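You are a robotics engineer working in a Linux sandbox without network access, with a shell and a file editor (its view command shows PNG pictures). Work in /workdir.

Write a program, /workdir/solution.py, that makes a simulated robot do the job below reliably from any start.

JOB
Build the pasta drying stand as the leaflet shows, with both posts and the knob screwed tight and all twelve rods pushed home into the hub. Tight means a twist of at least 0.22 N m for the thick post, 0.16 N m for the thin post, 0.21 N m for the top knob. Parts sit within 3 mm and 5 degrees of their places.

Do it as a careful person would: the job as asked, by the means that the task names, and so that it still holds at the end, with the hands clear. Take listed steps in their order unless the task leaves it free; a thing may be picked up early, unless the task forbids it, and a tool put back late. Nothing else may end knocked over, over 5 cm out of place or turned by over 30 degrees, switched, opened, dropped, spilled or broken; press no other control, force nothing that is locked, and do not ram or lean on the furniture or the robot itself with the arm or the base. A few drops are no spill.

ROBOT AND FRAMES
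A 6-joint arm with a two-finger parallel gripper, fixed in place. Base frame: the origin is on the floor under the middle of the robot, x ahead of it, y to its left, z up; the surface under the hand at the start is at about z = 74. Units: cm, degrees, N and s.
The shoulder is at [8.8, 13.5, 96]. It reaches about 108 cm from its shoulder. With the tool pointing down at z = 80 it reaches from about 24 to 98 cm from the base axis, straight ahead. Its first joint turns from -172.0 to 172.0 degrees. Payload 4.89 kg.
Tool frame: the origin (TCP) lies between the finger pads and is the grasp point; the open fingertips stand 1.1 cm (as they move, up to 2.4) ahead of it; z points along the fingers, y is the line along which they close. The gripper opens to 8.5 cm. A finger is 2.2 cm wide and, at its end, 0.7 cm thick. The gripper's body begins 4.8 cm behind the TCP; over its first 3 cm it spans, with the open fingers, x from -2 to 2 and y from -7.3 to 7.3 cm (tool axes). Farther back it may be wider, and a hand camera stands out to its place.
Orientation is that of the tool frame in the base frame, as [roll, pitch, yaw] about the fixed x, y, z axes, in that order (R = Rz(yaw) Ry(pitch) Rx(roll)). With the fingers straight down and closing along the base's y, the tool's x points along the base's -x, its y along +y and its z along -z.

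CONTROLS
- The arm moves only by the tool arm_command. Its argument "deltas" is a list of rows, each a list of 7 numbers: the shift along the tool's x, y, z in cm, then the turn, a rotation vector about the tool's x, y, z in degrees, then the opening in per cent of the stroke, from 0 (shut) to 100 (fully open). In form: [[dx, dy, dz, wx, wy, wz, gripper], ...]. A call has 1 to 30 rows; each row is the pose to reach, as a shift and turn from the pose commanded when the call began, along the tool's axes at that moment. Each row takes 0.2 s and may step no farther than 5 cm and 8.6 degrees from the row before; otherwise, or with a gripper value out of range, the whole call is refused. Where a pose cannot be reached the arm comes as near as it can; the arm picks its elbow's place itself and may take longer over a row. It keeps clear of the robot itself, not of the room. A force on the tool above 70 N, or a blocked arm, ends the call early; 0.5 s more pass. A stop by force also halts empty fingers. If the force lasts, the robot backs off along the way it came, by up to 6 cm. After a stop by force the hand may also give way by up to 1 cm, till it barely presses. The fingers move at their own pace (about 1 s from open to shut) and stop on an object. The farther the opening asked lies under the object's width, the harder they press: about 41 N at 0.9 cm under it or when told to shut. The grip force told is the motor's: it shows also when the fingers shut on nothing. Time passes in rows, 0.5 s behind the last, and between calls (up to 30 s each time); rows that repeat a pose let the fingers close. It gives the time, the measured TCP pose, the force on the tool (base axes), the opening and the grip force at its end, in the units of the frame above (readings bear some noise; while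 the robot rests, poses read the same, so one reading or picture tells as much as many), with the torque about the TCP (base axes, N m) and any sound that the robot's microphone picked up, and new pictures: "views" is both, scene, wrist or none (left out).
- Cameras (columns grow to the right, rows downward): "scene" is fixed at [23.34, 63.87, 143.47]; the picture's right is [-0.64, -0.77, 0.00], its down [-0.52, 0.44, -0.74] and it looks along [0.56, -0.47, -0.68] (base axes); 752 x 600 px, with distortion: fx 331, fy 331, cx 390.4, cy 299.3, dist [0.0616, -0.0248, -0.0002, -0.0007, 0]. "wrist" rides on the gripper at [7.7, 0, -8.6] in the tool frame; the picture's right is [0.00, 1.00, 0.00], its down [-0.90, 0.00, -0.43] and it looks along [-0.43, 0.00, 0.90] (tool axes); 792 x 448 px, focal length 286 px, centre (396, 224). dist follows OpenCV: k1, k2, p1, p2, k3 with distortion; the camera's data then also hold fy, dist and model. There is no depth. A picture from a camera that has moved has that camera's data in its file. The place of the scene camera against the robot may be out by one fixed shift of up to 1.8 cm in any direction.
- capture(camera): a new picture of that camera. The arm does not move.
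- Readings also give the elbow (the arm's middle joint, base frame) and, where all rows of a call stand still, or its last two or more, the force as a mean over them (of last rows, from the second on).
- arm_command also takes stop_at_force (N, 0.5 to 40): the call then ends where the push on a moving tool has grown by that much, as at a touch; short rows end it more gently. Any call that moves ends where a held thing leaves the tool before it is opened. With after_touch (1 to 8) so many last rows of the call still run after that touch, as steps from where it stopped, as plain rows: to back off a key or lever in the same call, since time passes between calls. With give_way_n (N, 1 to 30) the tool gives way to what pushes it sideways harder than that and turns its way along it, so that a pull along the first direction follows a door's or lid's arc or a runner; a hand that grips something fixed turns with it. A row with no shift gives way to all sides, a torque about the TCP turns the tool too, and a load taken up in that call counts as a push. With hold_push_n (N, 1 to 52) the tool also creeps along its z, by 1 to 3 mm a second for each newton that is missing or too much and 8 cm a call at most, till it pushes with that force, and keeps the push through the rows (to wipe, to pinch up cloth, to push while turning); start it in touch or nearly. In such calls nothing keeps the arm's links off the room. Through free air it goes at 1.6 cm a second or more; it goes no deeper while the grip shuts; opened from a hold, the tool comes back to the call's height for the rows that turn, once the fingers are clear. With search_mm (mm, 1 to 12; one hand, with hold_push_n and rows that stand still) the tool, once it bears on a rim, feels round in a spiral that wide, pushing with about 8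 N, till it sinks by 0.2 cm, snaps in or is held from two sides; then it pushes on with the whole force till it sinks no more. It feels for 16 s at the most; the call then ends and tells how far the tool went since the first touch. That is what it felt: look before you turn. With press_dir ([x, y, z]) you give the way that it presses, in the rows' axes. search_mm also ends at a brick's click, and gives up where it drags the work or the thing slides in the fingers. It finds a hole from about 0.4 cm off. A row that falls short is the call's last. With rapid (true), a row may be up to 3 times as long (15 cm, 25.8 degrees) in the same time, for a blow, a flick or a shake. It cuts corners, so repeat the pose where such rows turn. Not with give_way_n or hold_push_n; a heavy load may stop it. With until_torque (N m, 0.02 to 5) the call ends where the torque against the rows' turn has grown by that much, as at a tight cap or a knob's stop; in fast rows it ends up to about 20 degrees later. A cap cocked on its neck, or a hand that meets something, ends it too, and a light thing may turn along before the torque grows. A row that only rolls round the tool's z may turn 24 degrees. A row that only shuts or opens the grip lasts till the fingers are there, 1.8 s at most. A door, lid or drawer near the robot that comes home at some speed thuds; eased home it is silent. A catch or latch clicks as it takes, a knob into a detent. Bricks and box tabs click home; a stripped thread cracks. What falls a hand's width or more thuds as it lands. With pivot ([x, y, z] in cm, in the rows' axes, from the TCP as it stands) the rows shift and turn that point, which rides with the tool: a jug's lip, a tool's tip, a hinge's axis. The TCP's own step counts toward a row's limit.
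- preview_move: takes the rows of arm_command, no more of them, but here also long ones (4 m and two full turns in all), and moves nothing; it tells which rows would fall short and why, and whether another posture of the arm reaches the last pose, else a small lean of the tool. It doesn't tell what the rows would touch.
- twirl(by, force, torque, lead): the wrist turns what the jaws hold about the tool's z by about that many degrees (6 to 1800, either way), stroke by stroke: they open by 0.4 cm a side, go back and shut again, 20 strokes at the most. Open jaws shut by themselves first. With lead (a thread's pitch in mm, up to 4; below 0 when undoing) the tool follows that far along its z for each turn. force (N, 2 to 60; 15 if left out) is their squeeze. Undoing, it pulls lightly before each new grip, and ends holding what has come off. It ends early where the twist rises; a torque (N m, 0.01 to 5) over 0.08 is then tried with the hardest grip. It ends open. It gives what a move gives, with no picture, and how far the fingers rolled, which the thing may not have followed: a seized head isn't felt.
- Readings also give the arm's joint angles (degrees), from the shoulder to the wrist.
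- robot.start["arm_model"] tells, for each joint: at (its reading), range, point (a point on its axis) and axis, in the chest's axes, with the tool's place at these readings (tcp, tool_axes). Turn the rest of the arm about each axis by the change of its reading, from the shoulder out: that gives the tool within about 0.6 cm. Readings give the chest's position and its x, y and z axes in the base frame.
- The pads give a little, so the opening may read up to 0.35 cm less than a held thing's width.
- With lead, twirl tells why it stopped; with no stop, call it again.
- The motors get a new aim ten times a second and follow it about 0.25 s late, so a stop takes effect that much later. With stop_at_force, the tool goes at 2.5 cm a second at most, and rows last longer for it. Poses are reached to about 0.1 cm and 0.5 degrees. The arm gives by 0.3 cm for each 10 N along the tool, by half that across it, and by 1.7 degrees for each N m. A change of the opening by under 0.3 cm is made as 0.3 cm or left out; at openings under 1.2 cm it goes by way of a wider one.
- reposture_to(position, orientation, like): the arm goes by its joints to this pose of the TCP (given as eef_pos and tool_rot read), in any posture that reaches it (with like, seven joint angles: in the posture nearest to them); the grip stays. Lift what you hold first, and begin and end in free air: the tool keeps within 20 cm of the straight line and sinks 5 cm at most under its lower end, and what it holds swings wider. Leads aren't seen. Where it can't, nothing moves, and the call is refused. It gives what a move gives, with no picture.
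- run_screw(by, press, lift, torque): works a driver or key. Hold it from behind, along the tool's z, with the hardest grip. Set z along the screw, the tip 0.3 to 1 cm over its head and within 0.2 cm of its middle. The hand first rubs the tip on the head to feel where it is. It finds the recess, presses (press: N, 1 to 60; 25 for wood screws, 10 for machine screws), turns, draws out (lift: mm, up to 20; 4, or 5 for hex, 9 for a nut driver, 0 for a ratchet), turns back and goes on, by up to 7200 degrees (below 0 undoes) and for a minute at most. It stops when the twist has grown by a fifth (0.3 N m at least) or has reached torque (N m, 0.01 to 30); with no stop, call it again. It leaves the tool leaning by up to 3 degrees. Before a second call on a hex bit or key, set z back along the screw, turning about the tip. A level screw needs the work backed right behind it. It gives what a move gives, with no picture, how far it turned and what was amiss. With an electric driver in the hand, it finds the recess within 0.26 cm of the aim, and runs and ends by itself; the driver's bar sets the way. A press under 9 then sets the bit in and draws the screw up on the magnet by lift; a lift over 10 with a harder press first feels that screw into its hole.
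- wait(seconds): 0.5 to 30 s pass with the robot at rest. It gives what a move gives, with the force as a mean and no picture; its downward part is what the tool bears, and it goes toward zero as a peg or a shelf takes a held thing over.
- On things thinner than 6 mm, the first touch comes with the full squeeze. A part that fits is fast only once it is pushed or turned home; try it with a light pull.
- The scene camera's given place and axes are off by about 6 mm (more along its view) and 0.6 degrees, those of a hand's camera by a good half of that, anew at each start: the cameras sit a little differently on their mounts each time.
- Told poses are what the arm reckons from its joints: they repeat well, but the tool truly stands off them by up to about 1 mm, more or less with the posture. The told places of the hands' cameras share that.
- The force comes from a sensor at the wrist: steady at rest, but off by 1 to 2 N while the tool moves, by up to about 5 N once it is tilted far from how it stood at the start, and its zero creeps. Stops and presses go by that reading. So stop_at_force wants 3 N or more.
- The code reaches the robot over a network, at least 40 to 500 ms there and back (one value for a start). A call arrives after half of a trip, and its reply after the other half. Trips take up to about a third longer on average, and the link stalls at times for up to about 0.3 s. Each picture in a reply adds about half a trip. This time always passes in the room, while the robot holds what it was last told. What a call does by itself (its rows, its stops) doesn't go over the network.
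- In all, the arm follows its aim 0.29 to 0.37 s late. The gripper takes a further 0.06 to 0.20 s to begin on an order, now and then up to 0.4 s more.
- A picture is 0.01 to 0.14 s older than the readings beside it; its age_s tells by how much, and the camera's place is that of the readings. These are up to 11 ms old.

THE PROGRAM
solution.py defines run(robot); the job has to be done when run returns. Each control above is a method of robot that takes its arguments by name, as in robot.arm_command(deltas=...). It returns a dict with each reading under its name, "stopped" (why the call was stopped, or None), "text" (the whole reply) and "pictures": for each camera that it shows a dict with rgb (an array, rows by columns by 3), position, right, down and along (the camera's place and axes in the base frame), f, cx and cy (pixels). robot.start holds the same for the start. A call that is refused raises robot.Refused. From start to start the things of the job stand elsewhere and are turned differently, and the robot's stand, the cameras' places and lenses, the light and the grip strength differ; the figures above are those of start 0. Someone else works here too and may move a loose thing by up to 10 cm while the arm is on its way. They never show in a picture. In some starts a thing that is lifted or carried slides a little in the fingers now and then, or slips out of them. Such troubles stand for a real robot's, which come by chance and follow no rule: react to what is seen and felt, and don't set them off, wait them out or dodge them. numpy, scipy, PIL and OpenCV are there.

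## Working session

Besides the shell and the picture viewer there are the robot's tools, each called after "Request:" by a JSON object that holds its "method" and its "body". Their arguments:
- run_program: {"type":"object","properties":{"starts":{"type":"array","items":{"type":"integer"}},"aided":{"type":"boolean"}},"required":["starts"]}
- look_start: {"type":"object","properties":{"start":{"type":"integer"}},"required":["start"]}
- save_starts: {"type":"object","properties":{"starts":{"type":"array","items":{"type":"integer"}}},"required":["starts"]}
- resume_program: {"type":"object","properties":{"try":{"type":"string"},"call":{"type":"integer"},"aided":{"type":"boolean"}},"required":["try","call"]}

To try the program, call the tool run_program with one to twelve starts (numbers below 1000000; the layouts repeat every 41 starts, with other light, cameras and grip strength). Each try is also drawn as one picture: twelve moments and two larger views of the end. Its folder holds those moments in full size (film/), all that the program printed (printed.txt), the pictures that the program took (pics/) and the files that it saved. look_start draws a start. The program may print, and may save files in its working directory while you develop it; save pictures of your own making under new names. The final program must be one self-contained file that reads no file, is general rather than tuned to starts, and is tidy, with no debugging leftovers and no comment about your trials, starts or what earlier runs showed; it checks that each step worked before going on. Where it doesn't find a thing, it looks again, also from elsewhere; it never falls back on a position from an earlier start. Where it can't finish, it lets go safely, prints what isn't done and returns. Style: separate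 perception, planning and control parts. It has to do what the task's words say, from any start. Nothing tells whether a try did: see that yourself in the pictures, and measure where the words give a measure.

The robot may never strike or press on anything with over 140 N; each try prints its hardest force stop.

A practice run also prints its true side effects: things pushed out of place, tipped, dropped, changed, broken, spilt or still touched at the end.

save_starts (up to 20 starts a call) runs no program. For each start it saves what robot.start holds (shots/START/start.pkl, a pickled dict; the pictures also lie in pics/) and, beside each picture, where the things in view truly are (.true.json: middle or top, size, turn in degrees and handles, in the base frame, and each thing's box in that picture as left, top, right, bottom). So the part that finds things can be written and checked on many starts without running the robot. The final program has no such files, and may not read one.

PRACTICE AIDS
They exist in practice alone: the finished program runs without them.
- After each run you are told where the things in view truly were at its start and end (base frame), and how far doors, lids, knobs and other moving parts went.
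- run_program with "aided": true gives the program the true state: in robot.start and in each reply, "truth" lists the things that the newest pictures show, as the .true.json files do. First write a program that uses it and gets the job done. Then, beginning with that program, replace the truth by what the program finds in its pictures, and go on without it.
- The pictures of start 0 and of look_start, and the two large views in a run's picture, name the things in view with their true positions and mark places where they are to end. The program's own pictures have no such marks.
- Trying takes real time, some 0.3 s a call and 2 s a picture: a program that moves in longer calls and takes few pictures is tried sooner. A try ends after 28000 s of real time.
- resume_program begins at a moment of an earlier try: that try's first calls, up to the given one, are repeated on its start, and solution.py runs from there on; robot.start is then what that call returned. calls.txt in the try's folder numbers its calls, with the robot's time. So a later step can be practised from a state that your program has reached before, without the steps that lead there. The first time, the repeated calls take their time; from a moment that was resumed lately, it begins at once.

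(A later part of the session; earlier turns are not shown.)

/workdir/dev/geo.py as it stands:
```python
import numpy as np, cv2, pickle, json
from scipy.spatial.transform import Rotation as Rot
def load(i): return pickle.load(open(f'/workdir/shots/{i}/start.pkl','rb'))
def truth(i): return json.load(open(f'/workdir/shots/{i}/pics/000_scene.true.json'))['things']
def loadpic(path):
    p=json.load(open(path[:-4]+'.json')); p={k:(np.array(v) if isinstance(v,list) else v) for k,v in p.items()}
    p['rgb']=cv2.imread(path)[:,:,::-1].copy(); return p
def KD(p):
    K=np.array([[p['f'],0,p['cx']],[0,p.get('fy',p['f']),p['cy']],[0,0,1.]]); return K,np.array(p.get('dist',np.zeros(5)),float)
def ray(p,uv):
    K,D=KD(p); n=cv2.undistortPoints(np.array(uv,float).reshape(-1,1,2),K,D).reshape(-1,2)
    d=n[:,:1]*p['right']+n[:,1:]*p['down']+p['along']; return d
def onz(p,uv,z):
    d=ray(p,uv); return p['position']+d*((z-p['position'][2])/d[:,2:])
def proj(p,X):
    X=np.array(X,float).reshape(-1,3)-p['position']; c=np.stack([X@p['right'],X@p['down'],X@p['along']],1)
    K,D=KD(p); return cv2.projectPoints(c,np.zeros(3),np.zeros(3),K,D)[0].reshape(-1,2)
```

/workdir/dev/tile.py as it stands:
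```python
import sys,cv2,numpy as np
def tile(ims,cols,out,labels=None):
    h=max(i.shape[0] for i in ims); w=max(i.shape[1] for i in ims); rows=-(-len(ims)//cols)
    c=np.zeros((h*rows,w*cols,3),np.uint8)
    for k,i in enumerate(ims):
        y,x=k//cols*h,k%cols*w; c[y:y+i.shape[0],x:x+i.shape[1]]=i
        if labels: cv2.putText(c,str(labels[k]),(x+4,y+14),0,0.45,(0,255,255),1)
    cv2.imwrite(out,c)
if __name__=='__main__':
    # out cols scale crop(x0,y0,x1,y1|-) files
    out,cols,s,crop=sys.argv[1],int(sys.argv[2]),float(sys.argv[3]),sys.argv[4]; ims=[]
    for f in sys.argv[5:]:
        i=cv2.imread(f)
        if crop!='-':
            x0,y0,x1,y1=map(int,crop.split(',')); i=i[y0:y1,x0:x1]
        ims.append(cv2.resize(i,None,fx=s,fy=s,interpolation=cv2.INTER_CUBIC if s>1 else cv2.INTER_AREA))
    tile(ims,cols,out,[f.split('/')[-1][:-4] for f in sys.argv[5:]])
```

```bash
cd /workdir && cat src/40_control.py; sed -n 1,330p src/50_job.py
```

```text
# =============================================================================
# Control
# =============================================================================

GIVE = 0.012             # cm that the arm gives sideways for each newton
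SCATTER = np.array([0.15, 0.15, 0.15, 0.5, 0.5, 0.5])     # how closely the tool reaches a commanded pose


class Mishap(Exception):
    """A step did not go as planned; it may be tried again."""


class Arm:
    """Moves the tool through poses in the base frame and keeps the newest readings."""

    def __init__(self, robot, camera):
        self.robot, self.camera = robot, camera
        self.reply = robot.start
        self.aim = self.pose       # the commanded pose, from which rows count
        self.opening = STROKE

    @property
    def pose(self):
        turns = Rotation.from_euler("xyz", self.reply["tool_rot"], degrees=True).as_matrix()
        return Pose(np.array(self.reply["eef_pos"], float), turns)

    @property
    def width(self):
        return self.reply["grip_width"]

    @property
    def squeeze(self):
        return self.reply["grasp_force"]

    @property
    def roll(self):
        return self.reply["joint angles"][-1]

    @property
    def force(self):
        return np.array(self.reply["force"], float)

    @property
    def twist(self):
        return self.reply["torque"][2]

    @property
    def leant(self):
        """Whether a link of the arm touched something in the last move."""
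        return "leant" in self.reply["text"]

    def send(self, rows, **options):
        """Runs rows of shift and turn at the present opening. Tells whether they ran to their end."""
        deltas = [[*map(float, row), 100 * min(self.opening, STROKE) / STROKE] for row in rows]
        self.reply = self.robot.arm_command(deltas=deltas, views="none", **options)
        self.aim = self.aim @ small_motion(np.array(rows[-1], float))
        if self.reply["stopped"] or norm(self.aim.p - self.pose.p) > 0.7:
            self.aim = self.pose
        return not self.reply["stopped"]

    def follow(self, poses, **options):
        for i in range(0, len(poses), 30):
            steps = [self.aim.inverse() @ pose for pose in poses[i:i + 30]]
            if not self.send([[*step.p, *turn_vector(step.R)] for step in steps], **options):
                return False
        return True

    def travel(self, corners, step=4.5):
        """Goes through free air by straight legs, and keeps the reckoned aim from drifting."""
        poses = []
        for start, goal in zip([self.aim, *corners], corners):
            poses += between(start, goal, step) + [goal]
        if not self.follow(poses):
            raise Mishap(f"a move was stopped: {self.reply['stopped']}")
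        miss = self.aim.inverse() @ self.pose
        miss = np.append(miss.p, turn_vector(miss.R))
        self.aim = self.aim @ small_motion(miss - 0.65 * np.clip(miss, -SCATTER, SCATTER))

    def feel(self, legs, force, **options):
        """Creeps through (pose, cm a row) legs. Tells whether a touch ended the move."""
        poses, start = [], self.aim
        for goal, step in legs:
            poses += between(start, goal, step, 2)
            start = goal
        return not self.follow(poses, stop_at_force=force, **options)

    def ease(self, direction, distance, step, force):
        """Creeps along a direction, giving way to what pushes from the side."""
        self.feel([(self.aim.shifted(direction * distance), step)], force, give_way_n=1)
        self.aim = self.pose

    def bear(self, direction, unloaded, force):
        """Goes on in tiny steps, for a few millimetres at most. Tells whether it came to push with the force."""
        for _ in range(8):
            if (unloaded - self.force) @ direction > force:
                return True
            self.follow([self.aim.shifted(direction * 0.05)] * 3)
        return False

    def search(self, direction, push):
        """Feels round for a hole while pressing along a direction."""
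        way = [float(c) for c in direction @ self.aim.R]
        self.send(np.zeros((3, 6)), hold_push_n=push, search_mm=5, press_dir=way)
        self.aim = self.pose

    def give_way(self, unloaded):
        """Follows the side push of a gripped thing that stands fast, till it has all but gone."""
        for _ in range(4):
            push = flat(self.force - unloaded)
            if norm(push) < 2:
                break
            self.follow([self.aim.shifted(GIVE * push)] * 2)

    def grip(self, opening):
        self.opening = max(opening, 0.0)
        self.send(np.zeros((2, 6)))

    def look(self):
        picture = self.robot.capture(camera="wrist")["pictures"]["wrist"]
        return View(picture, self.pose, self.width, self.camera)

    def roll_to(self, roll, place):
        """Rolls the empty hand about its own axis and centres it on a place."""
        by = roll - self.roll
        turns = np.linspace(0, by, int(abs(by) / 23.5) + 2)
        if not self.send([[*self.aim.local(place), 0, 0, a] for a in turns]):
            raise Mishap(f"the hand could not turn back: {self.reply['stopped']}")

    def spin(self, degrees, torque):
        """Turns a held screw in. Tells whether it began to resist."""
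        turns = np.linspace(0, degrees, int(degrees / 23) + 2)
        return not self.send([[0, 0, PITCH * a / 360, 0, 0, a] for a in turns], until_torque=torque)

    def wrench(self, degrees):
        """Turns a held screw on slowly and gives the torque with which it resists."""
        self.send([[0, 0, 0, 0, 0, a] for a in np.arange(2, degrees + 1, 2)])
        return self.twist


# =============================================================================
# Job
# =============================================================================

ATTEMPTS = 6
ROD_NUDGES = ((0, 0), (0, 0.15), (0, -0.15), (0.2, 0), (-0.2, 0))     # sideways and up


class Stuck(Exception):
    """The job cannot be finished."""


class Scene:
    """What is known of the table and the things on it."""

    def __init__(self):
        self.fixed = list(BODY)
        self.rests = []
        self.table = None
        self.loose = []
        self.foot = None
        self.built = [FOOT]
        self.tight = set()
        self.phase = None      # the azimuth of the hub's first hole
        self.filled = set()

    def set_table(self, table):
        self.table = table
        deep, wide = np.array(TABLE_SIZE) / 2
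        self.fixed.append(box(table, (deep, deep + 50), (-wide - 100, wide + 100), (-TABLE, 150)))

    def add(self, thing):
        self.loose.append(thing)
        if thing.part is ROD and abs(thing.centre[2] - TABLE - REST_HEIGHT) < 0.15:
            cradle = upright(thing.centre, azimuth(thing.axis))
            self.rests.append(box(cradle, (-5.6, 5.6), (-2.7, 2.7), (-REST_HEIGHT, 0.1)))

    def forget(self, thing):
        self.loose = [other for other in self.loose if other is not thing]

    def take_off(self, part):
        self.built.remove(part)
        self.tight.discard(part)

    def all(self, part):
        return [thing for thing in self.loose if thing.part is part]

    def mounted(self, part):
        return Thing(part, flat(self.foot) + Z * level(part), Z)

    def rod_in(self, hole):
        out = heading(self.phase + hole * 360 / RODS)
        return Thing(ROD, self.mounted(HUB).at(HOLE_HEIGHT) + out * HOLE_BOTTOM, out)

    def stand(self):
        if self.foot is None:
            return []
        stack = [self.mounted(part).slid(0 if part in self.tight else part.thread) for part in self.built]
        return stack + [self.rod_in(hole) for hole in self.filled]

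    def above(self, part):
        """The solids of the stand that come after a part."""
        return solids_of(self.stand()[STACK.index(part) + 1:])

    def other_rests(self, thing):
        """The rod rests that a thing does not lie in."""
        return [rest for rest in self.rests if thing is None or rest.distance(thing.centre) > 1.0]

    def solids(self, but=None):
        """All that stands in the way, but for a thing and what it lies in."""
        things = [thing for thing in self.loose if thing is not but] + self.stand()
        return self.fixed + self.other_rests(but) + obstacles_of(things)

    def solids_for(self, thing):
        """The solids, but for a thing, as they will stand when its turn comes."""
        if thing.part is ROD:
            return self.solids(thing)
        count = STACK.index(thing.part)
        things = [other for other in self.loose if other.part not in STACK[:count + 1]]
        return self.fixed + self.other_rests(thing) + obstacles_of(things + list(map(self.mounted, STACK[:count])))

    def screens(self, part):
        """The things that can hide a part."""
        return self.fixed + self.above(DISH) + solids_of(t for t in self.loose if t.part not in (part, ROD))

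    def area(self, near=None, reach=80.0, rests=True):
        """Points on the table top, all over it or near a place, with or without those under the rod rests."""
        points = grid(self.table.p if near is None else near, reach, 0.5)
        points = points[np.all(abs(self.table.local(points)[:, :2]) < np.array(TABLE_SIZE) / 2 + 1, axis=1)]
        for rest in [] if rests else self.rests:
            points = points[rest.distance(points) > 0.1]
        return points

    def floors(self, near):
        """The heights over the table at which a part may have come to rest, anywhere or near a place."""
        heights = [0, REST_HEIGHT - ROD.radius]
        if near is not None and norm(flat(near - self.foot)) < 30:
            heights += [level(THICK) - TABLE, FOOT.seat + DISH.length]
            heights += [level(HUB) + HUB.length - TABLE] * (HUB in self.built)
            heights += [level(HUB) + HOLE_HEIGHT + ROD.radius - TABLE] * bool(self.filled)
        return heights

    def roomy_spots(self, but):
        return roomy_spots(self.area()[::7], self.table, self.solids(but))

    def missing(self):
        """What is left to do, in words."""
        steps = [f"{part.name} not on" for part in STACK if part not in self.built]
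        steps += [f"{part.name} not tight" for part in self.built if part.twist and part not in self.tight]
        return steps + [f"{RODS - len(self.filled)} rods not home"] * (len(self.filled) < RODS)


@dataclass
class Load:
    """A part in the hand, in the tool frame, as it was taken up and as it is now."""
    grasp: Grasp
    taken: Thing
    seemed: Thing        # how the camera alone placed it then
    agreement: float     # how well the picture bore it out then
    now: Thing


class Builder:
    def __init__(self, robot):
        self.camera = Camera()
        self.arm = Arm(robot, self.camera)
        self.scene = Scene()
        self.load = None
        self.hole = None     # the hole that is being filled
        self.failed = []     # tool poses at which a grasp has failed

    def target(self, part):
        return self.scene.rod_in(self.hole) if part is ROD else self.scene.mounted(part)

    # ---- getting about ------------------------------------------------------

    def go(self, goal, opening=None):
        """Takes the hand, and what it holds, to a pose by a free way. The fingers narrow first and widen last."""
        arm, scene = self.arm, self.scene
        held = self.load and self.load.now
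        top = [box(scene.table, (-100, 100), (-100, 100), (-10, 0))] if scene.table else []
        corners = route(arm.aim, goal, arm.width, scene.solids() + top, held)
        if corners is None:
            raise Mishap("there is no free way")
        arm.opening = min(arm.opening, opening or STROKE)
        arm.travel(corners, 3.5 if held else 4.5)
        if norm(arm.pose.p - goal.p) > 1.5:
            raise Mishap("the arm fell short")
        if opening and opening > arm.opening:
            arm.grip(opening)

    def draw_back(self):
        """Takes the open fingers straight off whatever is between them."""
        out = way_out(self.arm.aim, self.arm.width, self.scene.solids())
        if out:
            self.arm.travel([out], 2)

    def past_load(self, view):
        """The same picture, but known to be partly hidden by the held part."""
        view = copy(view)
        view.hand = view.hand + (self.load.now.moved(view.tool).solids() if self.load else [])
        return view

    def look_from(self, poses, most):
        """Pictures from some of the poses, skipping those that can't be reached."""
        views = []
        for pose in poses:
            try:
                self.go(pose, None if self.load else STROKE)
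            except Mishap:
                if self.load:
                    self.check_grip()
                continue
            views.append(self.past_load(self.arm.look()))
            if len(views) == most:
                break
        return views

    def look_over(self, place, sides, radius):
        """Pictures from high up, at some angles to either side of a place's bearing."""
        return self.look_from([overview(azimuth(place - BASE_AXIS) + side, radius) for side in sides], len(sides))

    def look_at(self, target, distance, most, leans=(0, 15, 30), apart=70):
        """Pictures of a place from different sides."""
        poses = []
        for pose in viewpoints(target, distance, leans, self.scene.solids(), STROKE, self.load and self.load.now):
            if all(angle(flat(pose.R[:, 0]), flat(other.R[:, 0])) > apart for other in poses):
                poses.append(pose)
        return self.look_from(poses, most)

    def look_closely(self, target, distance, most, **options):
        views = self.look_at(target, distance, most, **options) or self.look_at(target, distance + 12, most)
        if not views:
            raise Mishap("no viewpoint can be reached")
        return views

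    # ---- finding things -----------------------------------------------------

    def survey(self):
        """Finds the table, the leaflet, the foot and the loose parts."""
        arm, scene = self.arm, self.scene
        start = arm.aim.p
        arm.travel([Pose(flat(start) + Z * max(start[2], TABLE + 40), arm.aim.R)])
        views = self.look_over(start, (0,), 55)
        self.camera.tint = views[0].table[1:]
        views += self.look_over(start, (25, -30), 55)
        middle = find_table(views, start).p
        views += self.look_over(middle, (-32, -5, 25), 44)
        scene.set_table(find_table(views, middle))
        views += self.look_over(scene.table.p, (-37, -14, 11, 33), 78)
        leaflet = find_leaflet(views, scene.area()[::4])
        if leaflet is None:
            views += self.look_over(scene.table.p, (40, 20, 0, -20, -40), 42)
            leaflet = find_leaflet(views, scene.area()[::2])
        if leaflet is None:
            raise Stuck("the leaflet was not found")
        scene.fixed += leaflet_solids(leaflet)
        views += self.locate_foot(views)
        for part in (ROD, *STACK[1:]):
            floors = scene.floors(None) if part is ROD else [0]
            for thing in find_parts(views, part, scene.area(rests=False), scene.screens(part), part.count, floors):
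                scene.add(thing)
        for part in (*STACK[1:], ROD):
            while len(scene.all(part)) < part.count:
                self.seek(part)

    def locate_foot(self, views):
        """Measures the foot, and the camera's mount by it, from close by. Gives those pictures."""
        scene = self.scene
        for _ in range(3):
            for foot in candidates(views, FOOT, scene.area()[::3], FOOT.length / 2, False, scene.fixed, 2):
                close = self.look_closely(foot.at(FOOT.length), 30, 3)
                for some in (close, close + views):
                    foot, = calibrate(self.camera, some, [foot], scene.fixed)
                if fit(close, foot, ON_TABLE, scene.fixed, reach=0.4)[1] > 0.5:
                    scene.foot = foot.base
                    return close
                self.camera.error = np.zeros(6)
            views = self.look_over(scene.table.p, (35, 10, -15, -40), 62)
        raise Stuck("the marble foot was not found")

    def seek(self, part, near=None):
        """Looks for a part that isn't where it was, first near a place, then all over the table."""
        scene = self.scene
        rounds = [(lambda: self.look_at(flat(near) + Z * TABLE, 38, 3), near, 25)] * (near is not None)
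        rounds += [(lambda: self.look_over(scene.table.p, (50, 20, -10, -40), 50), None, 80),
                   (lambda: self.look_over(scene.table.p, (-37, -14, 11, 33), 78), None, 80),
                   (lambda: self.look_at(scene.foot, 32, 4, leans=(35, 20)), scene.foot, 30)]
        views, known = [], [thing for thing in scene.loose + scene.stand() if thing.part is part]
        for look, middle, reach in rounds:
            views += look()
            if not views:
                continue
            for thing in find_parts(views, part, scene.area(middle, reach), scene.screens(part), len(known) + 1,
                                    scene.floors(middle), fallen=True):
                if all(other.solids()[0].distance(thing.centre) > 0.4 for other in known):
                    scene.add(thing)
                    return thing
        raise Stuck(f"the {part.name} was not found")

    def stand_in_place(self, view):
        """Whether a picture agrees with where the stand is taken to be."""
        scene = self.scene
        base = scene.mounted(DISH if DISH in scene.built else FOOT)
        screens = scene.fixed + scene.above(base.part)
        if len(find_edges(view, base, 0.1, screens).points) < 25:
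            return True
        seen, support = fit([view], base, ON_TABLE, screens)
        return support > 0.35 and seen.apart(base) < 0.6

    def locate_stand(self):
        """Finds the stand again, in case it was moved."""
        scene = self.scene
        base = scene.mounted(DISH if DISH in scene.built else FOOT)
        views = self.look_closely(base.centre, 42, 3)
        seen, support = fit(views, base, ON_TABLE, scene.fixed + scene.above(base.part))
        if support < 0.4 or seen.apart(base) > 0.6:
            guesses = candidates(views, base.part, scene.area(base.base, 15), base.centre[2] - TABLE, False, most=3)
            seen, support = max((fit(views, guess, ON_TABLE) for guess in guesses or [base]), key=lambda f: f[1])
        if support < 0.4:
            raise Mishap("the stand is out of sight")
        if seen.apart(base) > 0.3:
            scene.foot = flat(seen.base) + Z * TABLE

    def measure_holes(self):
        scene = self.scene
        views = self.look_closely(scene.mounted(HUB).centre, 22, 2, leans=(30, 40), apart=30)
        hub, support = fit(views, scene.mounted(HUB), ON_TABLE, scene.above(HUB), reach=0.5)
        scene.phase = hole_phase(views, hub, scene.above(HUB))
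        if scene.phase is None or support < 0.4:
            self.locate_stand()
            raise Mishap("the hub's holes cannot be made out")
        scene.foot = flat(hub.base) + Z * TABLE

    def inspect(self, place):
        """Looks for a part at its place in the stand. Gives it as it is seen, or None."""
        views = self.look_closely(place.centre, 18 + 1.5 * place.part.radius, 2, leans=(25, 35, 10), apart=30)
        seen, support = fit_mounted(views, place, self.scene.screens(ROD) if place.part is ROD else ())
        return seen if support > 0.45 else None

    def resight(self, thing, view):
        """Measures a loose thing anew. Gives None, and forgets it, if it has gone."""
        scene = self.scene
        seen, support = fit_loose(view, thing, scene.screens(thing.part))
        scene.forget(thing)
        if support < 0.55:
            return None
        if seen.lying and seen.part.stud:
            seen = right_way_round([view], seen)
        scene.loose.append(seen)
        return seen

    # ---- taking and holding -------------------------------------------------

    def plan(self, thing, place=None):
        """A grasp with which a thing can be set into the stand or, if one is given, at a place on the table."""
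        scene, target = self.scene, place or self.target(thing.part)
        return plan_transfer(thing, target, LIFT if place else lead_of(target), scene.solids(thing), self.failed)

    def take(self, thing, place=None):
        """Grips a thing in such a way that it can be set at its place."""
        arm, scene, part = self.arm, self.scene, thing.part
        for _ in range(ATTEMPTS):
            grasp = self.plan(thing, place)
            if grasp is None:
                raise Mishap(f"the {part.name} is out of reach")
            self.go(backed_off(grasp.pose, STANDOFF), grasp.opening)
            seen = self.resight(thing, arm.look())
            if seen and seen.apart(thing) < 0.8:
                break
```

```bash
cd /workdir && sed -n 330,740p src/50_job.py
```

```text
                break
            thing = seen or self.seek(part, thing.centre)
        else:
            raise Mishap(f"the {part.name} does not stay put")
        grasp = grasp.carried_to(seen if seen.axis @ grasp.thing.axis > 0 else seen.reversed())
        arm.travel([backed_off(grasp.pose, STANDOFF - 2)])
        arm.feel([(backed_off(grasp.pose, 1), 0.5), (grasp.pose, 0.25)], 5)
        there, support = fit_loose(arm.look(), grasp.thing, scene.screens(part))
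        scene.forget(seen)
        blocked = arm.leant or norm(arm.pose.p - grasp.pose.p) > 0.4
        if blocked or support < 0.4 or there.apart(grasp.thing) > 0.6:
            self.failed += [grasp.pose] * bool(blocked)
            arm.travel([backed_off(grasp.pose, STANDOFF)])
            self.seek(part, thing.centre)
            raise Mishap(f"the {part.name} is not between the fingers")
        arm.grip(0)
        if thing.overturned:
            arm.travel([arm.aim.shifted(LIFT)], 1)
        view = arm.look()
        if part is DISH or thing.overturned:
            taken = seemed = fit_held(view, grasp.held)
        else:
            taken = fit([view], there, ON_TABLE, scene.screens(part), reach=0.4)[0].moved(view.tool.inverse())
            seemed = fit_held(view, taken)
        self.load = Load(grasp, taken, seemed, held_agreement(view, taken), taken)
        self.failed += [grasp.pose] * (not self.holds())
        self.check_grip()

    def pick(self, thing, place=None):
        self.take(thing, place)
        self.arm.travel([self.arm.aim.shifted(LIFT)], 1.5)

    def holds(self):
        return -0.45 < self.arm.width - self.load.grasp.width < 0.4 and self.arm.width > 0.2

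    def check_grip(self):
        if not self.holds():
            raise Mishap(f"the {self.load.now.part.name} is not in the hand")

    def check_load(self, view):
        """Measures how the held part has slid in the fingers. Gives how far since the last look."""
        load, last = self.load, self.load.now
        self.check_grip()
        if held_agreement(view, last) > load.agreement - 0.15:
            return 0.0
        seems = refit_held(view, load.seemed)
        if seems is None:
            raise Mishap(f"the {last.part.name} cannot be made out in the hand")
        load.now = Thing(seems.part, load.taken.base + seems.base - load.seemed.base,
                         unit(load.taken.axis + seems.axis - load.seemed.axis))
        return load.now.apart(last)

    def bringing(self, target):
        """The tool pose, turned as little as may be, that has the held part at a target."""
        held, turns = self.load.now, self.arm.aim.R
        R = swing(turns @ held.axis, target.axis) @ turns
        return Pose(target.base - R @ held.base, R)

    def placing(self, target, lead):
        """The best tool pose that has the held part at a target; or None."""
        load = self.load
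        plan = plan_placing(load.grasp, load.now, target, lead, self.scene.solids(target))
        return plan and plan[1]

    def hover(self, target, lead):
        """Brings the held part to a step before a target. Gives the tool pose at the target."""
        self.check_grip()
        pose = self.placing(target, lead)
        if pose is None:
            raise Mishap(f"the {target.part.name} cannot reach its place as it is held")
        self.go(pose.shifted(lead))
        return pose

    def present(self):
        """Brings the held part just before its place in the stand and gives the picture from there."""
        part, located = self.load.now.part, False
        for _ in range(ATTEMPTS):
            self.hover(self.target(part), lead_of(self.target(part)))
            view = self.arm.look()
            if self.check_load(view) > 0.6:
                continue
            if located or self.stand_in_place(self.past_load(view)):
                return view
            self.locate_stand()
            located = True
        raise Mishap(f"the {part.name} keeps sliding in the fingers")

    def release(self, back=LET_GO):
        arm = self.arm
        arm.grip(self.load.grasp.opening)
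        self.load = None
        arm.travel([backed_off(arm.aim, back)], 2)

    def set_down(self, place):
        """Lowers the held part at a place till it touches, and leaves it there."""
        pose = self.hover(place, LIFT)
        self.arm.feel([(pose.shifted(Z * 1.0), 0.4), (pose.shifted(-Z * 0.5), 0.15)], 4)
        self.check_grip()
        self.scene.loose.append(place)
        self.release(STANDOFF)

    def put_back(self):
        """Sets the held part down where it was taken from, or else at a roomy place."""
        thing = self.load.grasp.thing
        for place in (thing, *laid_at(thing, self.scene.roomy_spots(thing))):
            if self.placing(place, LIFT):
                return self.set_down(place)
        raise Stuck(f"the {thing.part.name} cannot be set down")

    def shift(self, thing, limit=np.inf):
        """Moves a thing to a roomy place, if that is easy enough. Tells whether it did."""
        scene, part = self.scene, thing.part
        place = plan_shift(thing, self.target(part), scene.roomy_spots(thing), scene.solids(thing),
                           scene.solids_for(thing), limit)
        if place:
            self.pick(thing, place)
            self.set_down(place)
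        return bool(place)

    def make_handy(self, part):
        """Moves a part, or one that is in its way, if it would be hard to mount from where it lies."""
        scene, target = self.scene, self.scene.mounted(part)
        thing = (scene.all(part) or [self.seek(part)])[0]
        direct = plan_transfer(thing, target, lead_of(target), scene.solids_for(thing))
        if direct:
            if direct.cost > (36 if thing.lying else 15) and part is not DISH:
                self.shift(thing, direct.cost - 5)
        elif not self.shift(thing):
            others = [other for other in scene.loose if other.part not in (part, ROD)]
            others = [other for other in others if norm(other.centre - thing.centre) < 15]
            if not any(map(self.shift, sorted(others, key=lambda other: norm(other.centre - thing.centre)))):
                raise Stuck(f"the {part.name} is out of reach")
            self.make_handy(part)

    # ---- the stack ----------------------------------------------------------

    def mount(self, part):
        """Sets a part on the stand, screws it tight if it has a thread, and checks how it sits."""
        scene = self.scene
        if part not in scene.built:
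            self.put_on(part)
        if part.twist and part not in scene.tight:
            self.screw(part)
        seen = self.inspect(scene.mounted(part))
        if seen is None:
            scene.take_off(part)
            raise Mishap(f"the {part.name} is not on the stand")
        if seen.base[2] > level(part) + 0.35:
            scene.tight.discard(part)
            raise Mishap(f"the {part.name} sits too high")

    def put_on(self, part):
        """Takes a part and lowers it over the stud on top of the stand."""
        arm, scene = self.arm, self.scene
        self.make_handy(part)
        self.pick(scene.all(part)[0])
        self.present()
        seated, stud = self.bringing(scene.mounted(part)), stud_end(part) - level(part)

        def height():
            self.check_grip()
            return arm.pose.p[2] - seated.p[2]

        arm.travel([seated.shifted(Z * (stud + HOVER - 0.5))], 1)
        arm.feel([(seated.shifted(Z * (stud - 0.5)), 0.2)], 4)
        for bound in (height() > stud - 0.4, True, True, True):
            if bound:
                arm.search(-Z, 6)
            if height() > stud - 0.4:
                break
            down = Pose(flat(arm.aim.p) + Z * (seated.p[2] + part.thread), seated.R)
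            legs = [(down.shifted(Z * 0.5), 0.4)] * int(height() > part.thread + 0.7)
            arm.feel(legs + [(down.shifted(-Z * 0.7), 0.15)], 4)
            if height() < part.thread + 0.35:
                scene.built.append(part)
                self.release()
                return
        arm.travel([arm.aim.shifted(Z * (stud + HOVER - height()))], 1)
        raise Mishap(f"the {part.name} did not go over the stud")

    def screw(self, part):
        """Runs a threaded part down stroke by stroke and tightens it."""
        arm, scene, width = self.arm, self.scene, 2 * part.radius
        place = scene.mounted(part).at(part.length + {THICK: 0.2, THIN: 2.1, KNOB: -0.6}[part])
        lowest, pinch = place[2] - 0.6, 0.35
        start = Pose(place, rolled(place, -Z, np.array(-160.0)))
        before = way_out(start, width + 1.4, scene.solids())
        if before is None:
            raise Stuck(f"the {part.name} cannot be reached from above")
        self.go(before, width + 1.4)
        arm.feel([(start, 0.5)], 5)
        for _ in range(14):
            unloaded = arm.force
            arm.grip(width - pinch)
            if arm.squeeze < 12:
                pinch += 0.3
                arm.grip(width - pinch)
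            if arm.squeeze < 12 or abs(arm.width - width) > 0.5:
                scene.take_off(part)
                raise Mishap(f"the {part.name} is not on its stud")
            arm.give_way(unloaded)
            place = arm.aim.p
            resists = arm.spin(160 - arm.roll, 0.6 * part.twist)
            if not resists:
                arm.give_way(unloaded)
                place = flat(arm.aim.p) + Z * max(arm.aim.p[2], lowest)
            arm.grip(width + 1.0)
            if resists:
                arm.roll_to(-70, place)
                if self.tighten(part):
                    scene.tight.add(part)
                    self.draw_back()
                    return
            arm.roll_to(-160, place)
        raise Stuck(f"the {part.name} does not get tight")

    def tighten(self, part):
        """Turns on with a harder and harder grip, whose slip limits the twist. Tells whether it is tight."""
        arm, width = self.arm, 2 * part.radius
        unloaded, zero = arm.force, arm.twist
        for squeeze in (0.6, 0.85, 1.3, 1.3):
            arm.grip(width - squeeze)
            twists = []
            for _ in range(4):
                arm.give_way(unloaded)
                twists.append(arm.wrench(6) - zero)
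            twist = np.mean(sorted(twists)[-2:])
            if not 0.3 < twist / part.twist < 1.35:
                break
        arm.grip(width + 1.4)
        return twist > 1.1 * part.twist

    # ---- the rods -----------------------------------------------------------

    def fill(self, count):
        """Sets rods in till so many are home."""
        while len(self.scene.filled) < count:
            self.pick(self.choose_rod())
            self.insert_rod()

    def choose_rod(self):
        """Gives the rod nearest the stand and chooses a hole next in the row for it.

        Holes at the limit of reach come first, and those whose rods would hang over loose ones last.
        """
        scene = self.scene
        rods = sorted(scene.all(ROD) or [self.seek(ROD)], key=lambda rod: norm(rod.centre - scene.foot))
        holes = {(hole + side) % RODS for hole in scene.filled for side in (1, -1)} - scene.filled or range(RODS)

        def rank(hole):
            end = flat(scene.rod_in(hole).at(ROD.length))
            crowding = sum(np.exp(-norm(end - flat(rod.centre)) / 5) for rod in rods)
            return crowding - 0.1 * max(norm(end - BASE_AXIS) - 95, 0)

        for last_resort, rod in product((False, True), rods):
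            for self.hole in sorted(holes, key=rank):
                if self.plan(rod):
                    return rod
            if (last_resort or scene.other_rests(rod) == scene.rests) and self.shift(rod):
                return scene.loose[-1]
        raise Stuck("no rod can be brought to the next hole")

    def line_up(self):
        """Brings the held rod before its hole. Gives the tool pose at which it will be home."""
        for _ in range(3):
            view, target = self.present(), self.target(ROD)
            left = np.cross(Z, target.axis)
            aside = hole_offset(view, target.at(HOLE_DEPTH), target.axis)
            if aside is None:
                return self.bringing(target)
            if abs(aside) < 0.4:
                tip = fit_held(view, self.load.now, IN_PINCH).base - self.load.now.base
                return self.bringing(target).shifted(left * (aside - left @ view.tool.R @ tip))
            self.scene.phase += np.degrees(aside / HUB.radius)
        raise Mishap("the hole is not where it should be")

    def insert_rod(self):
        arm, home, out = self.arm, self.line_up(), self.target(ROD).axis
        for sideways, up in ROD_NUDGES:
            line = home.shifted(np.cross(Z, out) * sideways + Z * up)
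            arm.travel([line.shifted(out * (HOLE_DEPTH + 0.3))], 1)
            unloaded = arm.force
            arm.ease(-out, 1.4, 0.05, 6)
            if self.push_home(home, out, unloaded):
                self.scene.filled.add(self.hole)
                self.release()
                return
            back = arm.aim.R @ self.load.now.axis * (HOLE_DEPTH + 0.6 - (arm.pose.p - home.p) @ out)
            arm.feel([(arm.aim.shifted(back), 0.15)], 10)
        arm.travel([home.shifted(out * (HOLE_DEPTH + HOVER))], 1)
        raise Mishap("the rod did not go into its hole")

    def push_home(self, home, out, unloaded):
        """Pushes on a held rod whose end is in its hole. Tells whether it bears on the bottom."""
        arm = self.arm

        def short():
            self.check_grip()
            return (arm.pose.p - home.p) @ out

        for _ in range(3):
            if not -1.2 < short() < HOLE_DEPTH - 0.5:
                break
            arm.ease(-out, max(short(), 0) + 0.4, 0.06, 4)
            if short() < 0.5 and arm.bear(-out, unloaded, 3) and short() < 0.35:
                return True
        return False

    def check_rods(self):
        """Looks at the rods from above, pushes home any that stands out and replaces any that has gone."""
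        scene = self.scene
        for _ in range(4):
            self.fill(RODS)
            views, proud = self.look_closely(scene.mounted(HUB).centre, 30, 3), {}
            for hole in range(RODS):
                place = scene.rod_in(hole)
                rod, support = fit_mounted(views, place, solids_of(scene.stand()[:len(STACK)]))
                if support < 0.45:
                    scene.filled.remove(hole)
                elif (rod.at(ROD.length) - place.at(ROD.length)) @ place.axis > 0.18:
                    proud[hole] = rod
            if len(scene.filled) == RODS and not proud:
                return
            for self.hole, rod in proud.items():
                self.press_in(rod)
        raise Stuck("a rod does not stay home")

    def press_in(self, rod):
        """Grips a rod that stands out of its hole and pushes it home."""
        scene, place = self.scene, self.target(ROD)
        scene.filled.remove(self.hole)
        scene.loose.append(rod)
        try:
            self.take(rod)
            self.push_home(self.bringing(place), place.axis, self.arm.force)
        finally:
            scene.loose = [thing for thing in scene.loose if thing.apart(rod) > 3]
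            scene.filled.add(self.hole)
            self.let_go()

    # ---- the whole ----------------------------------------------------------

    def persist(self, step, *arguments):
        """Runs a step, and again after a mishap."""
        for attempt in range(ATTEMPTS):
            try:
                if attempt:
                    self.recover()
                return step(*arguments)
            except Mishap as mishap:
                print(f"Trying again: {mishap}.")
        raise Stuck("a step failed again and again")

    def let_go(self):
        """Opens the fingers, unless they are open, and draws them back."""
        arm, load, self.load = self.arm, self.load, None
        if load or arm.opening < arm.width - 0.1:
            arm.grip(max(arm.width + 1.4, load.grasp.opening if load else 0))
        self.draw_back()

    def recover(self):
        """Frees the hand: puts back what it holds, or finds the part that it has lost."""
        scene, load, where = self.scene, self.load, self.arm.pose.p
        if load and self.holds():
            self.put_back()
            return
        self.let_go()
        if load:
            part = load.now.part
            if norm(where - self.target(part).centre) > 14 or not self.inspect(self.target(part)):
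                self.seek(part, where)
            elif part is ROD:
                scene.filled.add(self.hole)
            else:
                scene.built.append(part)

    def build(self):
        self.survey()
        self.persist(self.mount, DISH)
        for part in STACK[2:]:
            self.persist(self.make_handy, part)
        for part in STACK[2:]:
            self.persist(self.mount, part)
        self.persist(self.measure_holes)
        for count in range(1, RODS + 1):
            self.persist(self.fill, count)
        self.persist(self.check_rods)

    def withdraw(self):
        """Lets go of whatever is held, on the table if it can, and clears the work."""
        arm = self.arm
        try:
            if self.load and self.holds():
                self.put_back()
            self.let_go()
            self.go(overview(azimuth(arm.aim.p - BASE_AXIS), 48), STROKE)
        except (Mishap, Stuck, arm.robot.Refused) as trouble:
            print(f"The hand could not be cleared: {trouble}.")


def run(robot):
    builder = Builder(robot)
    try:
        builder.build()
    except (Stuck, Mishap, robot.Refused) as trouble:
        print(f"Not finished, as {trouble}: {', '.join(builder.scene.missing())}.")
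    builder.withdraw()
```

```bash
cd /workdir && cat dev/t9.py; cat dev/hook.py; cat dev/drop.py; cat drop.sh; ls runs | tail -12; cat dev/ed.py
```

```text
from run import *
import re
def founds(d):
    L=open('/workdir/'+d+'/log.txt').read(); out=[]
    for m in re.finditer(r'>> seek drying rod.*\n((?: .*\n)+)(## found drying rod (\S+) (\S+)|!!)',L):
        out.append(([int(x) for x in re.findall(r' look (\d+)',m[1])],m[3] and np.array(eval(m[3])),m[4] and unit(np.array(eval(m[4]))),len(re.findall(r'push az.*True',L[:m.start()])),L[:m.start()]))
    return out
def state(r,pre):
    sc=r.scene(); sc.built=list(STACK); sc.tight=set(STACK); sc.loose=[]; m=re.search(r'phase (\S+) (\S+)',pre); sc.phase=float(m[1]); sc.foot=np.array(eval(m[2]))
    sc.filled={int(round((float(a)-sc.phase)/30))%12 for a in re.findall(r'push az (\S+) .*True',pre)}
    return sc
if __name__=='__main__':
  for s in sys.argv[1:]:
    d='runs/041_start'+s; r=Run(d); last=None
    for ids,c,a,n,pre in founds(d):
        if c is None or (last is not None and norm(c-last)<0.4): continue
        last=c; sc=state(r,pre); vs=[r.view(i) for i in ids]; sol=sc.screens(ROD)
        t,sup=fit(vs,Thing.about(ROD,sc.foot+c,a),ON_TABLE,sol,reach=.3)
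        ag=sorted([agreement(v,t,sol) for v in vs if len(find_edges(v,t,.1,sol).points)>20])[::-1]
        lk=likeness(vs,ROD,t.centre[None],t.axis[None],sol)[0]; col=colour_seen(vs,'beige',np.array([t.at(h) for h in np.arange(1,14.1,1)]),sol).mean()
        if sup<.85 or lk<.6 or col<.7 or len(ids)>3: print(s,ids[0],len(ids),c,'sup %.2f lk %.2f col %.2f'%(sup,lk,col),np.array(ag[:4]),flush=True)


# ---- development instrumentation
import pickle, time, traceback
def _f(v): return np.array2string(np.asarray(v,float),precision=2,suppress_small=True,separator=',').replace(' ','')
_LOG=open('log.txt','w'); _N=[0]; _T={}
def _log(*a): print(*a,file=_LOG,flush=True)
_send=Arm.send
def _s(self,rows,**o):
    r=_send(self,rows,**o); l=self.reply; _N[0]+=1
    extra=[x for x in l['text'].split('\n') if not x.startswith('stopped') and x.split(':')[0] not in('clock','eef_pos','tool_rot','force','torque','grip_width','grasp_force','joint angles','elbow','chest position','chest axes',"joints allow a turn about the tool's z of",'mean force','stopped','truth') and x]
    who=[f.name for f in traceback.extract_stack()[-6:-1] if f.name not in('follow','w','_s','persist')]
    _log(' c%d t%.0f'%(_N[0],l['clock']),'/'.join(who[-2:]),len(rows),_f(l['eef_pos']),'e',_f(self.pose.p-self.aim.p),'er',_f(turn_vector((self.aim.inverse()@self.pose).R).round(1)),'q7 %.0f'%l['joint angles'][6],'F',_f(l['force']),'Tz',l['torque'][2],'w',l['grip_width'],l['grasp_force'],(l['stopped'] or '')[:48],str(extra)[:260] if extra else '')
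    return r
Arm.send=_s
_look=Arm.look; _V=[]
def _l(self):
    v=_look(self); _V.append((self.reply['clock'],v.told.p,v.told.R,v.tool.p,v.tool.R,self.width)); pickle.dump(_V,open('views.pkl','wb')); _log(' look',len(_V)-1); return v
Arm.look=_l
_fit=fit
def fit(views,thing,slack,solids=(),frame=None,reach=0.8):
    t,s=_fit(views,thing,slack,solids,frame,reach); who=traceback.extract_stack()[-2].name
    if who not in('<listcomp>','<genexpr>','find_parts'): _log('  fit',who,thing.part.name,_f(t.centre),'d',_f(t.centre-thing.centre),'ang %.1f sup %.2f'%(angle(t.axis,thing.axis),s))
    return t,s
def _wrap(name):
    f=getattr(Builder,name)
    def w(self,*a,**k):
        _log('>>',name,*[getattr(x,'name',None) or getattr(getattr(x,'part',None),'name','') for x in a]); t0=time.process_time()
        try: r=f(self,*a,**k)
        except (Mishap,Stuck) as e: _log('!!',name,e); raise
        if name=='survey':
            s=self.scene; _log('cal',_f(self.camera.error),'foot',_f(s.foot),'cpu %.0f'%(time.process_time()-t0)); [_log('   ',t.part.name,_f(t.centre),_f(t.axis)) for t in s.loose if t.part is not ROD]; _log('    rods',len(s.all(ROD)))
            pickle.dump(dict(foot=s.foot,table=(s.table.p,s.table.R),fixed=[(x.pose.p,x.pose.R,x.half,x.round) for x in s.fixed],loose=[(t.part.name,t.base,t.axis) for t in s.loose],error=self.camera.error,tint=self.camera.tint),open('scene.pkl','wb'))
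            if _STOP=='survey': raise Stuck('dev stop %d'%len(s.loose))
        if name=='check_load': _log('  load',_f(self.load.now.base),_f(self.load.now.axis),'agr %.2f %.2f'%(self.load.agreement,held_agreement(a[0],self.load.taken)),'slid %.2f'%self.load.now.apart(self.load.taken))
        if name=='measure_holes': _log('  phase %.2f'%self.scene.phase,_f(self.scene.foot))
        return r
    setattr(Builder,name,w)
for _n in ('survey','seek','take','shift','press_in','put_on','screw','tighten','measure_holes','insert_rod','recover','check_load','inspect','locate_stand','check_rods','put_back','withdraw'): _wrap(_n)
_fm=fit_mounted
def fit_mounted(views,place,solids):
    t,s=_fm(views,place,solids)
    if place.part is ROD: _log('  rodend az %.0f ex %.2f yaw %.1f droop %.1f sup %.2f'%(azimuth(place.axis),(t.at(15)-place.at(15))@place.axis,wrap(azimuth(t.axis)-azimuth(place.axis)),np.degrees(t.axis[2]),s))
    else: _log('  seat',place.part.name,_f(t.base-place.base),'sup %.2f'%s)
    return t,s
_ph=Builder.push_home
def push_home(self,home,out,u):
    r=_ph(self,home,out,u); d=self.arm.pose.p-home.p; _log('  push az %.0f bank %.0f front %.0f'%(azimuth(out),np.degrees(np.arcsin(home.R[2,1])),home.R[:,0]@out),r,_f([d@out,d@np.cross(Z,out),d[2]])); return r
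Builder.push_home=push_home
_fl=fit_loose
def fit_loose(view,guess,solids):
    t,s=_fl(view,guess,solids); _log('  loose',traceback.extract_stack()[-2].name,guess.part.name,_f(t.centre),'d',_f(t.centre-guess.centre),'ang %.1f sup %.2f agr %.2f'%(angle(t.axis,guess.axis),s,agreement(view,t,solids))); return t,s
_ho=hole_offset
def hole_offset(*a):
    r=_ho(*a); _log('  hole',r if r is None else '%.2f'%r); return r
_run=run
def run(robot):
    try: _run(robot)
    except Exception: _log(traceback.format_exc()); print(traceback.format_exc()[-600:])
    pickle.dump(_V,open('views.pkl','wb')); _log('cpu',time.process_time())


# ---- practice only: drop parts near the stand
_rng=np.random.default_rng(int(time.time()*1000)%2**31); _dropped={}
_hover=Builder.hover
def hover(self,target,lead):
    part=target.part; n=len(self.scene.filled); key=(part.name,n)
    if lead is not LIFT and key not in _dropped and part.name in _PARTS and (part is not ROD or n in _ROUNDS):
        _dropped[key]=1; pose=self.placing(target,lead); goal=pose.shifted(lead)
        corners=route(self.arm.aim,goal,self.arm.width,self.scene.solids(),self.load.now); poses=[]
        for a,b in zip([self.arm.aim,*corners],corners): poses+=between(a,b,3.5)
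        near=[i for i,p in enumerate(poses) if norm(flat(self.load.now.moved(p).centre-self.scene.foot))<(11 if part is not ROD else 18)]
        i=int(_rng.choice(near)); self.arm.follow(poses[:i+1]); t=self.load.now.moved(self.arm.pose)
        self.arm.grip(self.arm.width+1.2); self.arm.send(np.zeros((5,6))); self.arm.grip(0)
        _log('## drop',part.name,_f(t.centre-self.scene.foot),_f(t.axis)); raise Mishap('practice drop of the '+part.name)
    return _hover(self,target,lead)
Builder.hover=hover
_seek=Builder.seek
def seek(self,*a):
    t0=time.process_time(); t=_seek(self,*a); _log('## found',t.part.name,_f(t.centre-self.scene.foot),_f(t.axis),'cpu %.0f'%(time.process_time()-t0)); return t
Builder.seek=seek
_fill=Builder.fill
def fill(self,count):
    if count>_LAST: raise Stuck('practice ends')
    return _fill(self,count)
Builder.fill=fill
_lost=[]
_all=Scene.all
Scene.all=lambda self,part:[t for t in _all(self,part) if all(t.apart(o)>3 and t.apart(o.reversed())>3 for o in _lost)]
_persist=Builder.persist
def persist(self,step,*a):
    while True:
        try: return _persist(self,step,*a)
        except Stuck as e:
            if step.__name__!='fill' or 'practice' in str(e): raise
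            _log('## GAVE UP',e); self.let_go(); _lost.extend(t for t in self.scene.all(ROD) if self.scene.other_rests(t)==self.scene.rests)
            if not self.scene.all(ROD): raise
Builder.persist=persist
#!/bin/bash
cd /workdir; ./build.sh all; cat dev/drop.py >> solution.py; echo "_PARTS='$1'; _ROUNDS=($2); _LAST=$3" >> solution.py; python3 -m py_compile solution.py
040_start64
040_start65
040_start67
040_start68
041_start10
041_start14
041_start18
041_start23
041_start29
041_start31
041_start34
041_start7
def sub(p,old,new,cnt=1):
    s=open(p).read(); assert s.count(old)>=1,(p,old); open(p,'w').write(s.replace(old,new) if cnt==0 else s.replace(old,new,cnt))
def between(p,a,b,new):
    s=open(p).read(); i=s.index(a); j=s.index(b,i) if b else len(s); open(p,'w').write(s[:i]+new+s[j:])
```

```bash
cd /workdir && cat dev/run.py dev/lib.py dev/summ.py; for d in runs/041_*; do echo $d; grep -c '' $d/log.txt; grep '##' $d/log.txt | head -30 | cut -c1-170 | tail -8; done
```

```text
from lib import *
class Run:
    def __init__(s,d):
        s.d=d if d.startswith('/') else '/workdir/'+d; s.sc=pickle.load(open(s.d+'/scene.pkl','rb')); s.V=pickle.load(open(s.d+'/views.pkl','rb'))
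        s.files=sorted(glob.glob(s.d+'/pics/*_wrist.png'),key=lambda f:int(os.path.basename(f).split('_')[0]))[1:]
        s.cam=Camera(); s.cam.error=s.sc['error']; s.cam.tint=s.sc['tint']
    def view(s,i):
        t,cp,cR,tp,tR,w=s.V[i]; p=loadpic(s.files[i]); v=View(p,Pose(tp,tR),w,s.cam); v.rgb=p['rgb']; return v
    def scene(s):
        sc=Scene(); sc.table=Pose(*s.sc['table']); sc.fixed=[Solid(Pose(p,R),h,r) for p,R,h,r in s.sc['fixed']]; sc.foot=s.sc['foot']
        if not sc.fixed[1].round: sc.fixed.insert(1,BODY[1])
        P={p.name:p for p in (*STACK,ROD)}
        for n,b,a in s.sc['loose']: sc.add(Thing(P[n],b,a))
        return sc
import glob,json,pickle,sys,time,os
sys.path.insert(0,'/workdir/dev')
for _f in sorted(glob.glob('/workdir/src/[0-9]*.py')): exec(compile(open(_f).read(),_f,'exec'))
from geo import loadpic
from tile import tile
np.set_printoptions(precision=2,suppress=True,linewidth=160)
_a=unit(np.array([-0.4323,0,0.9018])); CAMT=Pose(np.array([7.7,0,-8.6]),np.stack([Y,np.cross(_a,Y),_a],1))
def mkview(f,cam,w=8.5):
    p=loadpic(f); told=Pose(p['position'],np.column_stack([p[k] for k in('right','down','along')]))
    v=View(p,told@CAMT.inverse(),w,cam); v.rgb=p['rgb']; return v
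def draw(v,things,solids=(),box_=None,s=1,reach=0.15):
    im=cv2.resize(v.rgb[...,::-1],None,fx=s,fy=s,interpolation=cv2.INTER_CUBIC)
    for t in things:
        e=find_edges(v,t,reach,solids); near=(abs(e.offsets)<np.maximum(1.2,0.09*norm(e.slopes,axis=1)))&(e.weights>0.25)
        for u,k in zip(v.project(e.points),near):
            x,y=((u+.5)*s).astype(int); im[y:y+1+(s>1),x:x+1+(s>1)]=(0,255,0) if k else (255,0,255)
    if box_ is not None:
        x0,y0,x1,y1=[int(c*s) for c in box_]; im=im[max(y0,0):y1,max(x0,0):x1]
    return im
def crop(v,t,half=100,s=2,things=None,solids=()):
    c=np.clip(v.project(t.centre),half,v.size-half); return draw(v,things or [t],solids,(*(c-half),*(c+half)),s)
import sys,re,numpy as np
for d in sys.argv[1:]:
    L=open(d+'/log.txt').read().split('\n'); P={}; n=0; fails=0; sh=[]
    for l in L:
        if l.startswith('  push az'):
            w=l.split(); n+=1; fails+=w[7]=='False'; P[int(w[2])]=(int(w[4]),int(w[6]))
            if w[7]=='True': sh.append(eval(w[8])[0])
    E=[l.split() for l in L if l.startswith('  rodend')][-12:]
    ex=[float(w[4]) for w in E]; odd=[]
    for w in E:
        k=min(P,key=lambda a:abs((a-int(w[2])+180)%360-180)); b,f=P[k]
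        if abs(b)>3 or f<0 or abs(float(w[6]))>0.9: odd.append('b%d%s:y%s'%(b,'F'*(f<0),w[6]))
    tw=[]; 
    for i,l in enumerate(L):
        if l.startswith('>> tighten'): tw.append([])
        if 'tighten/wrench' in l: tw[-1].append(float(re.search(r'Tz (\S+)',l).group(1)))
    t=[l for l in L if l.startswith(' c')][-1].split()[1]
    sl=[float(l.split()[-1]) for l in L if l.startswith('  load')]
    print(d.split('/')[-1],t,'push %d/%d'%(n-fails,n),'short %.2f..%.2f'%(min(sh),max(sh)) if sh else '','ex %.2f..%.2f'%(min(ex),max(ex)) if ex else '','minsup %s'%min(w[10] for w in E) if E else '',*odd,'tw',*['%.2f'%sorted(x[-4:])[-2] for x in tw if x],'slid',*['%.1f'%s for s in sl if s>.3])
    for l in L:
        if l.startswith('!!') and l.split()[1] in('put_on','screw','shift','press_in','insert_rod','check_rods','seek','survey','measure_holes') or l.startswith('>> seek') or l.startswith('>> shift') or l.startswith('>> press') or 'Traceback' in l or 'out of reach' in l or 'leant' in l or ('stopped' in l and 'travel' in l): print('     ',l[:60] if not l.startswith(' c') else l[:45]+' '+l[l.find(' w ')+12:][:80])
runs/041_start10
1463
## drop drying rod [0.93,14.09,22.14] [0.26,0.97,-0.]
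## found drying rod [-5.02,16.22,0.5] [0.37,0.93,-0.] cpu 2
## drop drying rod [-12.71,7.7,20.6] [-0.99,-0.16,-0.]
## found drying rod [-12.79,7.66,0.5] [0.99,0.16,-0.] cpu 1
## drop drying rod [-17.45,1.64,16.8] [-0.47,0.88,-0.]
## found drying rod [-17.64,1.62,0.5] [-0.48,0.88,0.] cpu 2
## drop drying rod [-10.05,12.69,26.15] [-0.75,0.67,-0.]
## found drying rod [13.28,5.43,5.32] [0.57,0.55,-0.61] cpu 2
runs/041_start14
1578
## drop drying rod [-6.36,-12.07,21.22] [-0.47,-0.88,-0.]
## found drying rod [-5.86,-13.38,1.6] [0.54,0.82,0.17] cpu 1
## drop drying rod [-7.53,10.22,25.63] [-0.04,-1.,0.]
## found drying rod [-20.79,3.89,1.05] [0.89,0.45,-0.06] cpu 3
## drop drying rod [-2.36,15.61,25.71] [-0.98,0.2,-0.]
## found drying rod [-8.83,11.98,0.5] [0.94,0.33,0.] cpu 1
## found drying rod [33.53,18.29,0.5] [0.,1.,0.] cpu 2
## GAVE UP no rod can be brought to the next hole
runs/041_start18
1874
## found drying rod [-2.22,1.54,4.26] [0.91,0.38,-0.17] cpu 3
## found drying rod [-2.12,1.58,4.21] [0.91,0.38,-0.16] cpu 4
## drop drying rod [-17.32,3.64,18.03] [-0.84,0.54,-0.]
## found drying rod [-17.23,3.61,0.5] [-0.84,0.54,0.] cpu 2
## drop drying rod [-14.84,9.5,24.79] [-0.99,0.13,-0.]
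## found drying rod [-14.76,9.56,0.5] [-0.99,0.13,0.] cpu 2
## drop drying rod [-11.85,7.9,23.67] [-0.89,0.45,-0.]
## found drying rod [-8.81,14.75,0.5] [-0.96,0.26,0.] cpu 3
runs/041_start23
2099
## drop drying rod [-16.79,6.,21.57] [-1.,-0.05,-0.01]
## GAVE UP the drying rod was not found
## drop drying rod [-11.36,11.13,22.29] [-0.63,0.77,0.]
## found drying rod [-12.12,11.16,1.35] [-0.67,0.72,-0.19] cpu 2
## found drying rod [9.05,23.41,2.1] [0.51,0.86,-0.] cpu 9
## drop drying rod [-12.2,6.03,21.34] [-0.9,0.44,-0.]
## found drying rod [3.67,9.79,21.1] [0.34,0.94,-0.04] cpu 2
## GAVE UP no rod can be brought to the next hole
runs/041_start29
2140
## found drying rod [11.02,-21.16,1.21] [-0.49,0.87,0.] cpu 1
## found drying rod [11.01,-21.12,1.21] [-0.49,0.87,0.] cpu 2
## GAVE UP a step failed again and again
## found drying rod [7.34,-21.78,1.24] [-0.68,0.73,0.01] cpu 3
## found drying rod [7.42,-21.85,1.17] [-0.68,0.73,0.] cpu 2
## found drying rod [7.44,-21.86,1.17] [-0.68,0.73,0.] cpu 2
## found drying rod [7.48,-21.91,1.15] [-0.68,0.73,0.] cpu 2
## found drying rod [7.31,-21.94,1.16] [-0.68,0.73,0.] cpu 2
runs/041_start31
1518
## found drying rod [-3.6,10.61,0.5] [0.71,0.7,-0.] cpu 2
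## drop drying rod [-14.33,-2.46,24.48] [-0.8,-0.6,0.]
## found drying rod [-17.98,0.83,0.5] [0.74,0.67,0.] cpu 2
## drop drying rod [-26.33,-8.91,14.97] [-0.95,0.3,0.]
## found drying rod [-32.91,-10.65,2.71] [-0.86,0.52,0.] cpu 2
## drop drying rod [-15.38,5.1,22.33] [-0.96,0.27,-0.]
## found drying rod [-15.85,6.05,0.51] [-0.96,0.27,0.] cpu 2
## GAVE UP no rod can be brought to the next hole
runs/041_start34
2081
## found drying rod [-1.86,11.07,22.29] [-0.16,0.99,0.] cpu 2
## found drying rod [14.97,32.31,2.1] [0.97,0.24,-0.] cpu 8
## found drying rod [-2.52,9.87,22.3] [-0.17,0.99,-0.] cpu 13
## GAVE UP a step failed again and again
## drop drying rod [15.19,-2.66,23.31] [0.99,0.13,0.]
## found drying rod [15.17,-3.58,1.71] [0.98,0.1,-0.16] cpu 1
## drop drying rod [16.04,-5.12,24.26] [0.99,0.11,0.]
## found drying rod [15.32,-5.09,0.51] [0.99,0.11,0.] cpu 2
runs/041_start7
1392
## found drying rod [-2.72,-13.18,2.97] [0.27,0.9,0.34] cpu 1
## drop drying rod [13.49,-9.34,20.47] [0.26,-0.96,-0.]
## found drying rod [13.66,-9.35,0.51] [-0.26,0.96,0.] cpu 2
## drop drying rod [9.66,-11.06,23.76] [0.71,-0.7,0.01]
## found drying rod [8.06,-12.43,1.75] [-0.69,0.71,0.17] cpu 2
## drop drying rod [13.21,-3.32,21.33] [0.97,-0.24,0.]
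## found drying rod [13.47,-2.27,3.03] [-0.91,0.25,0.32] cpu 2
## GAVE UP no rod can be brought to the next hole
```

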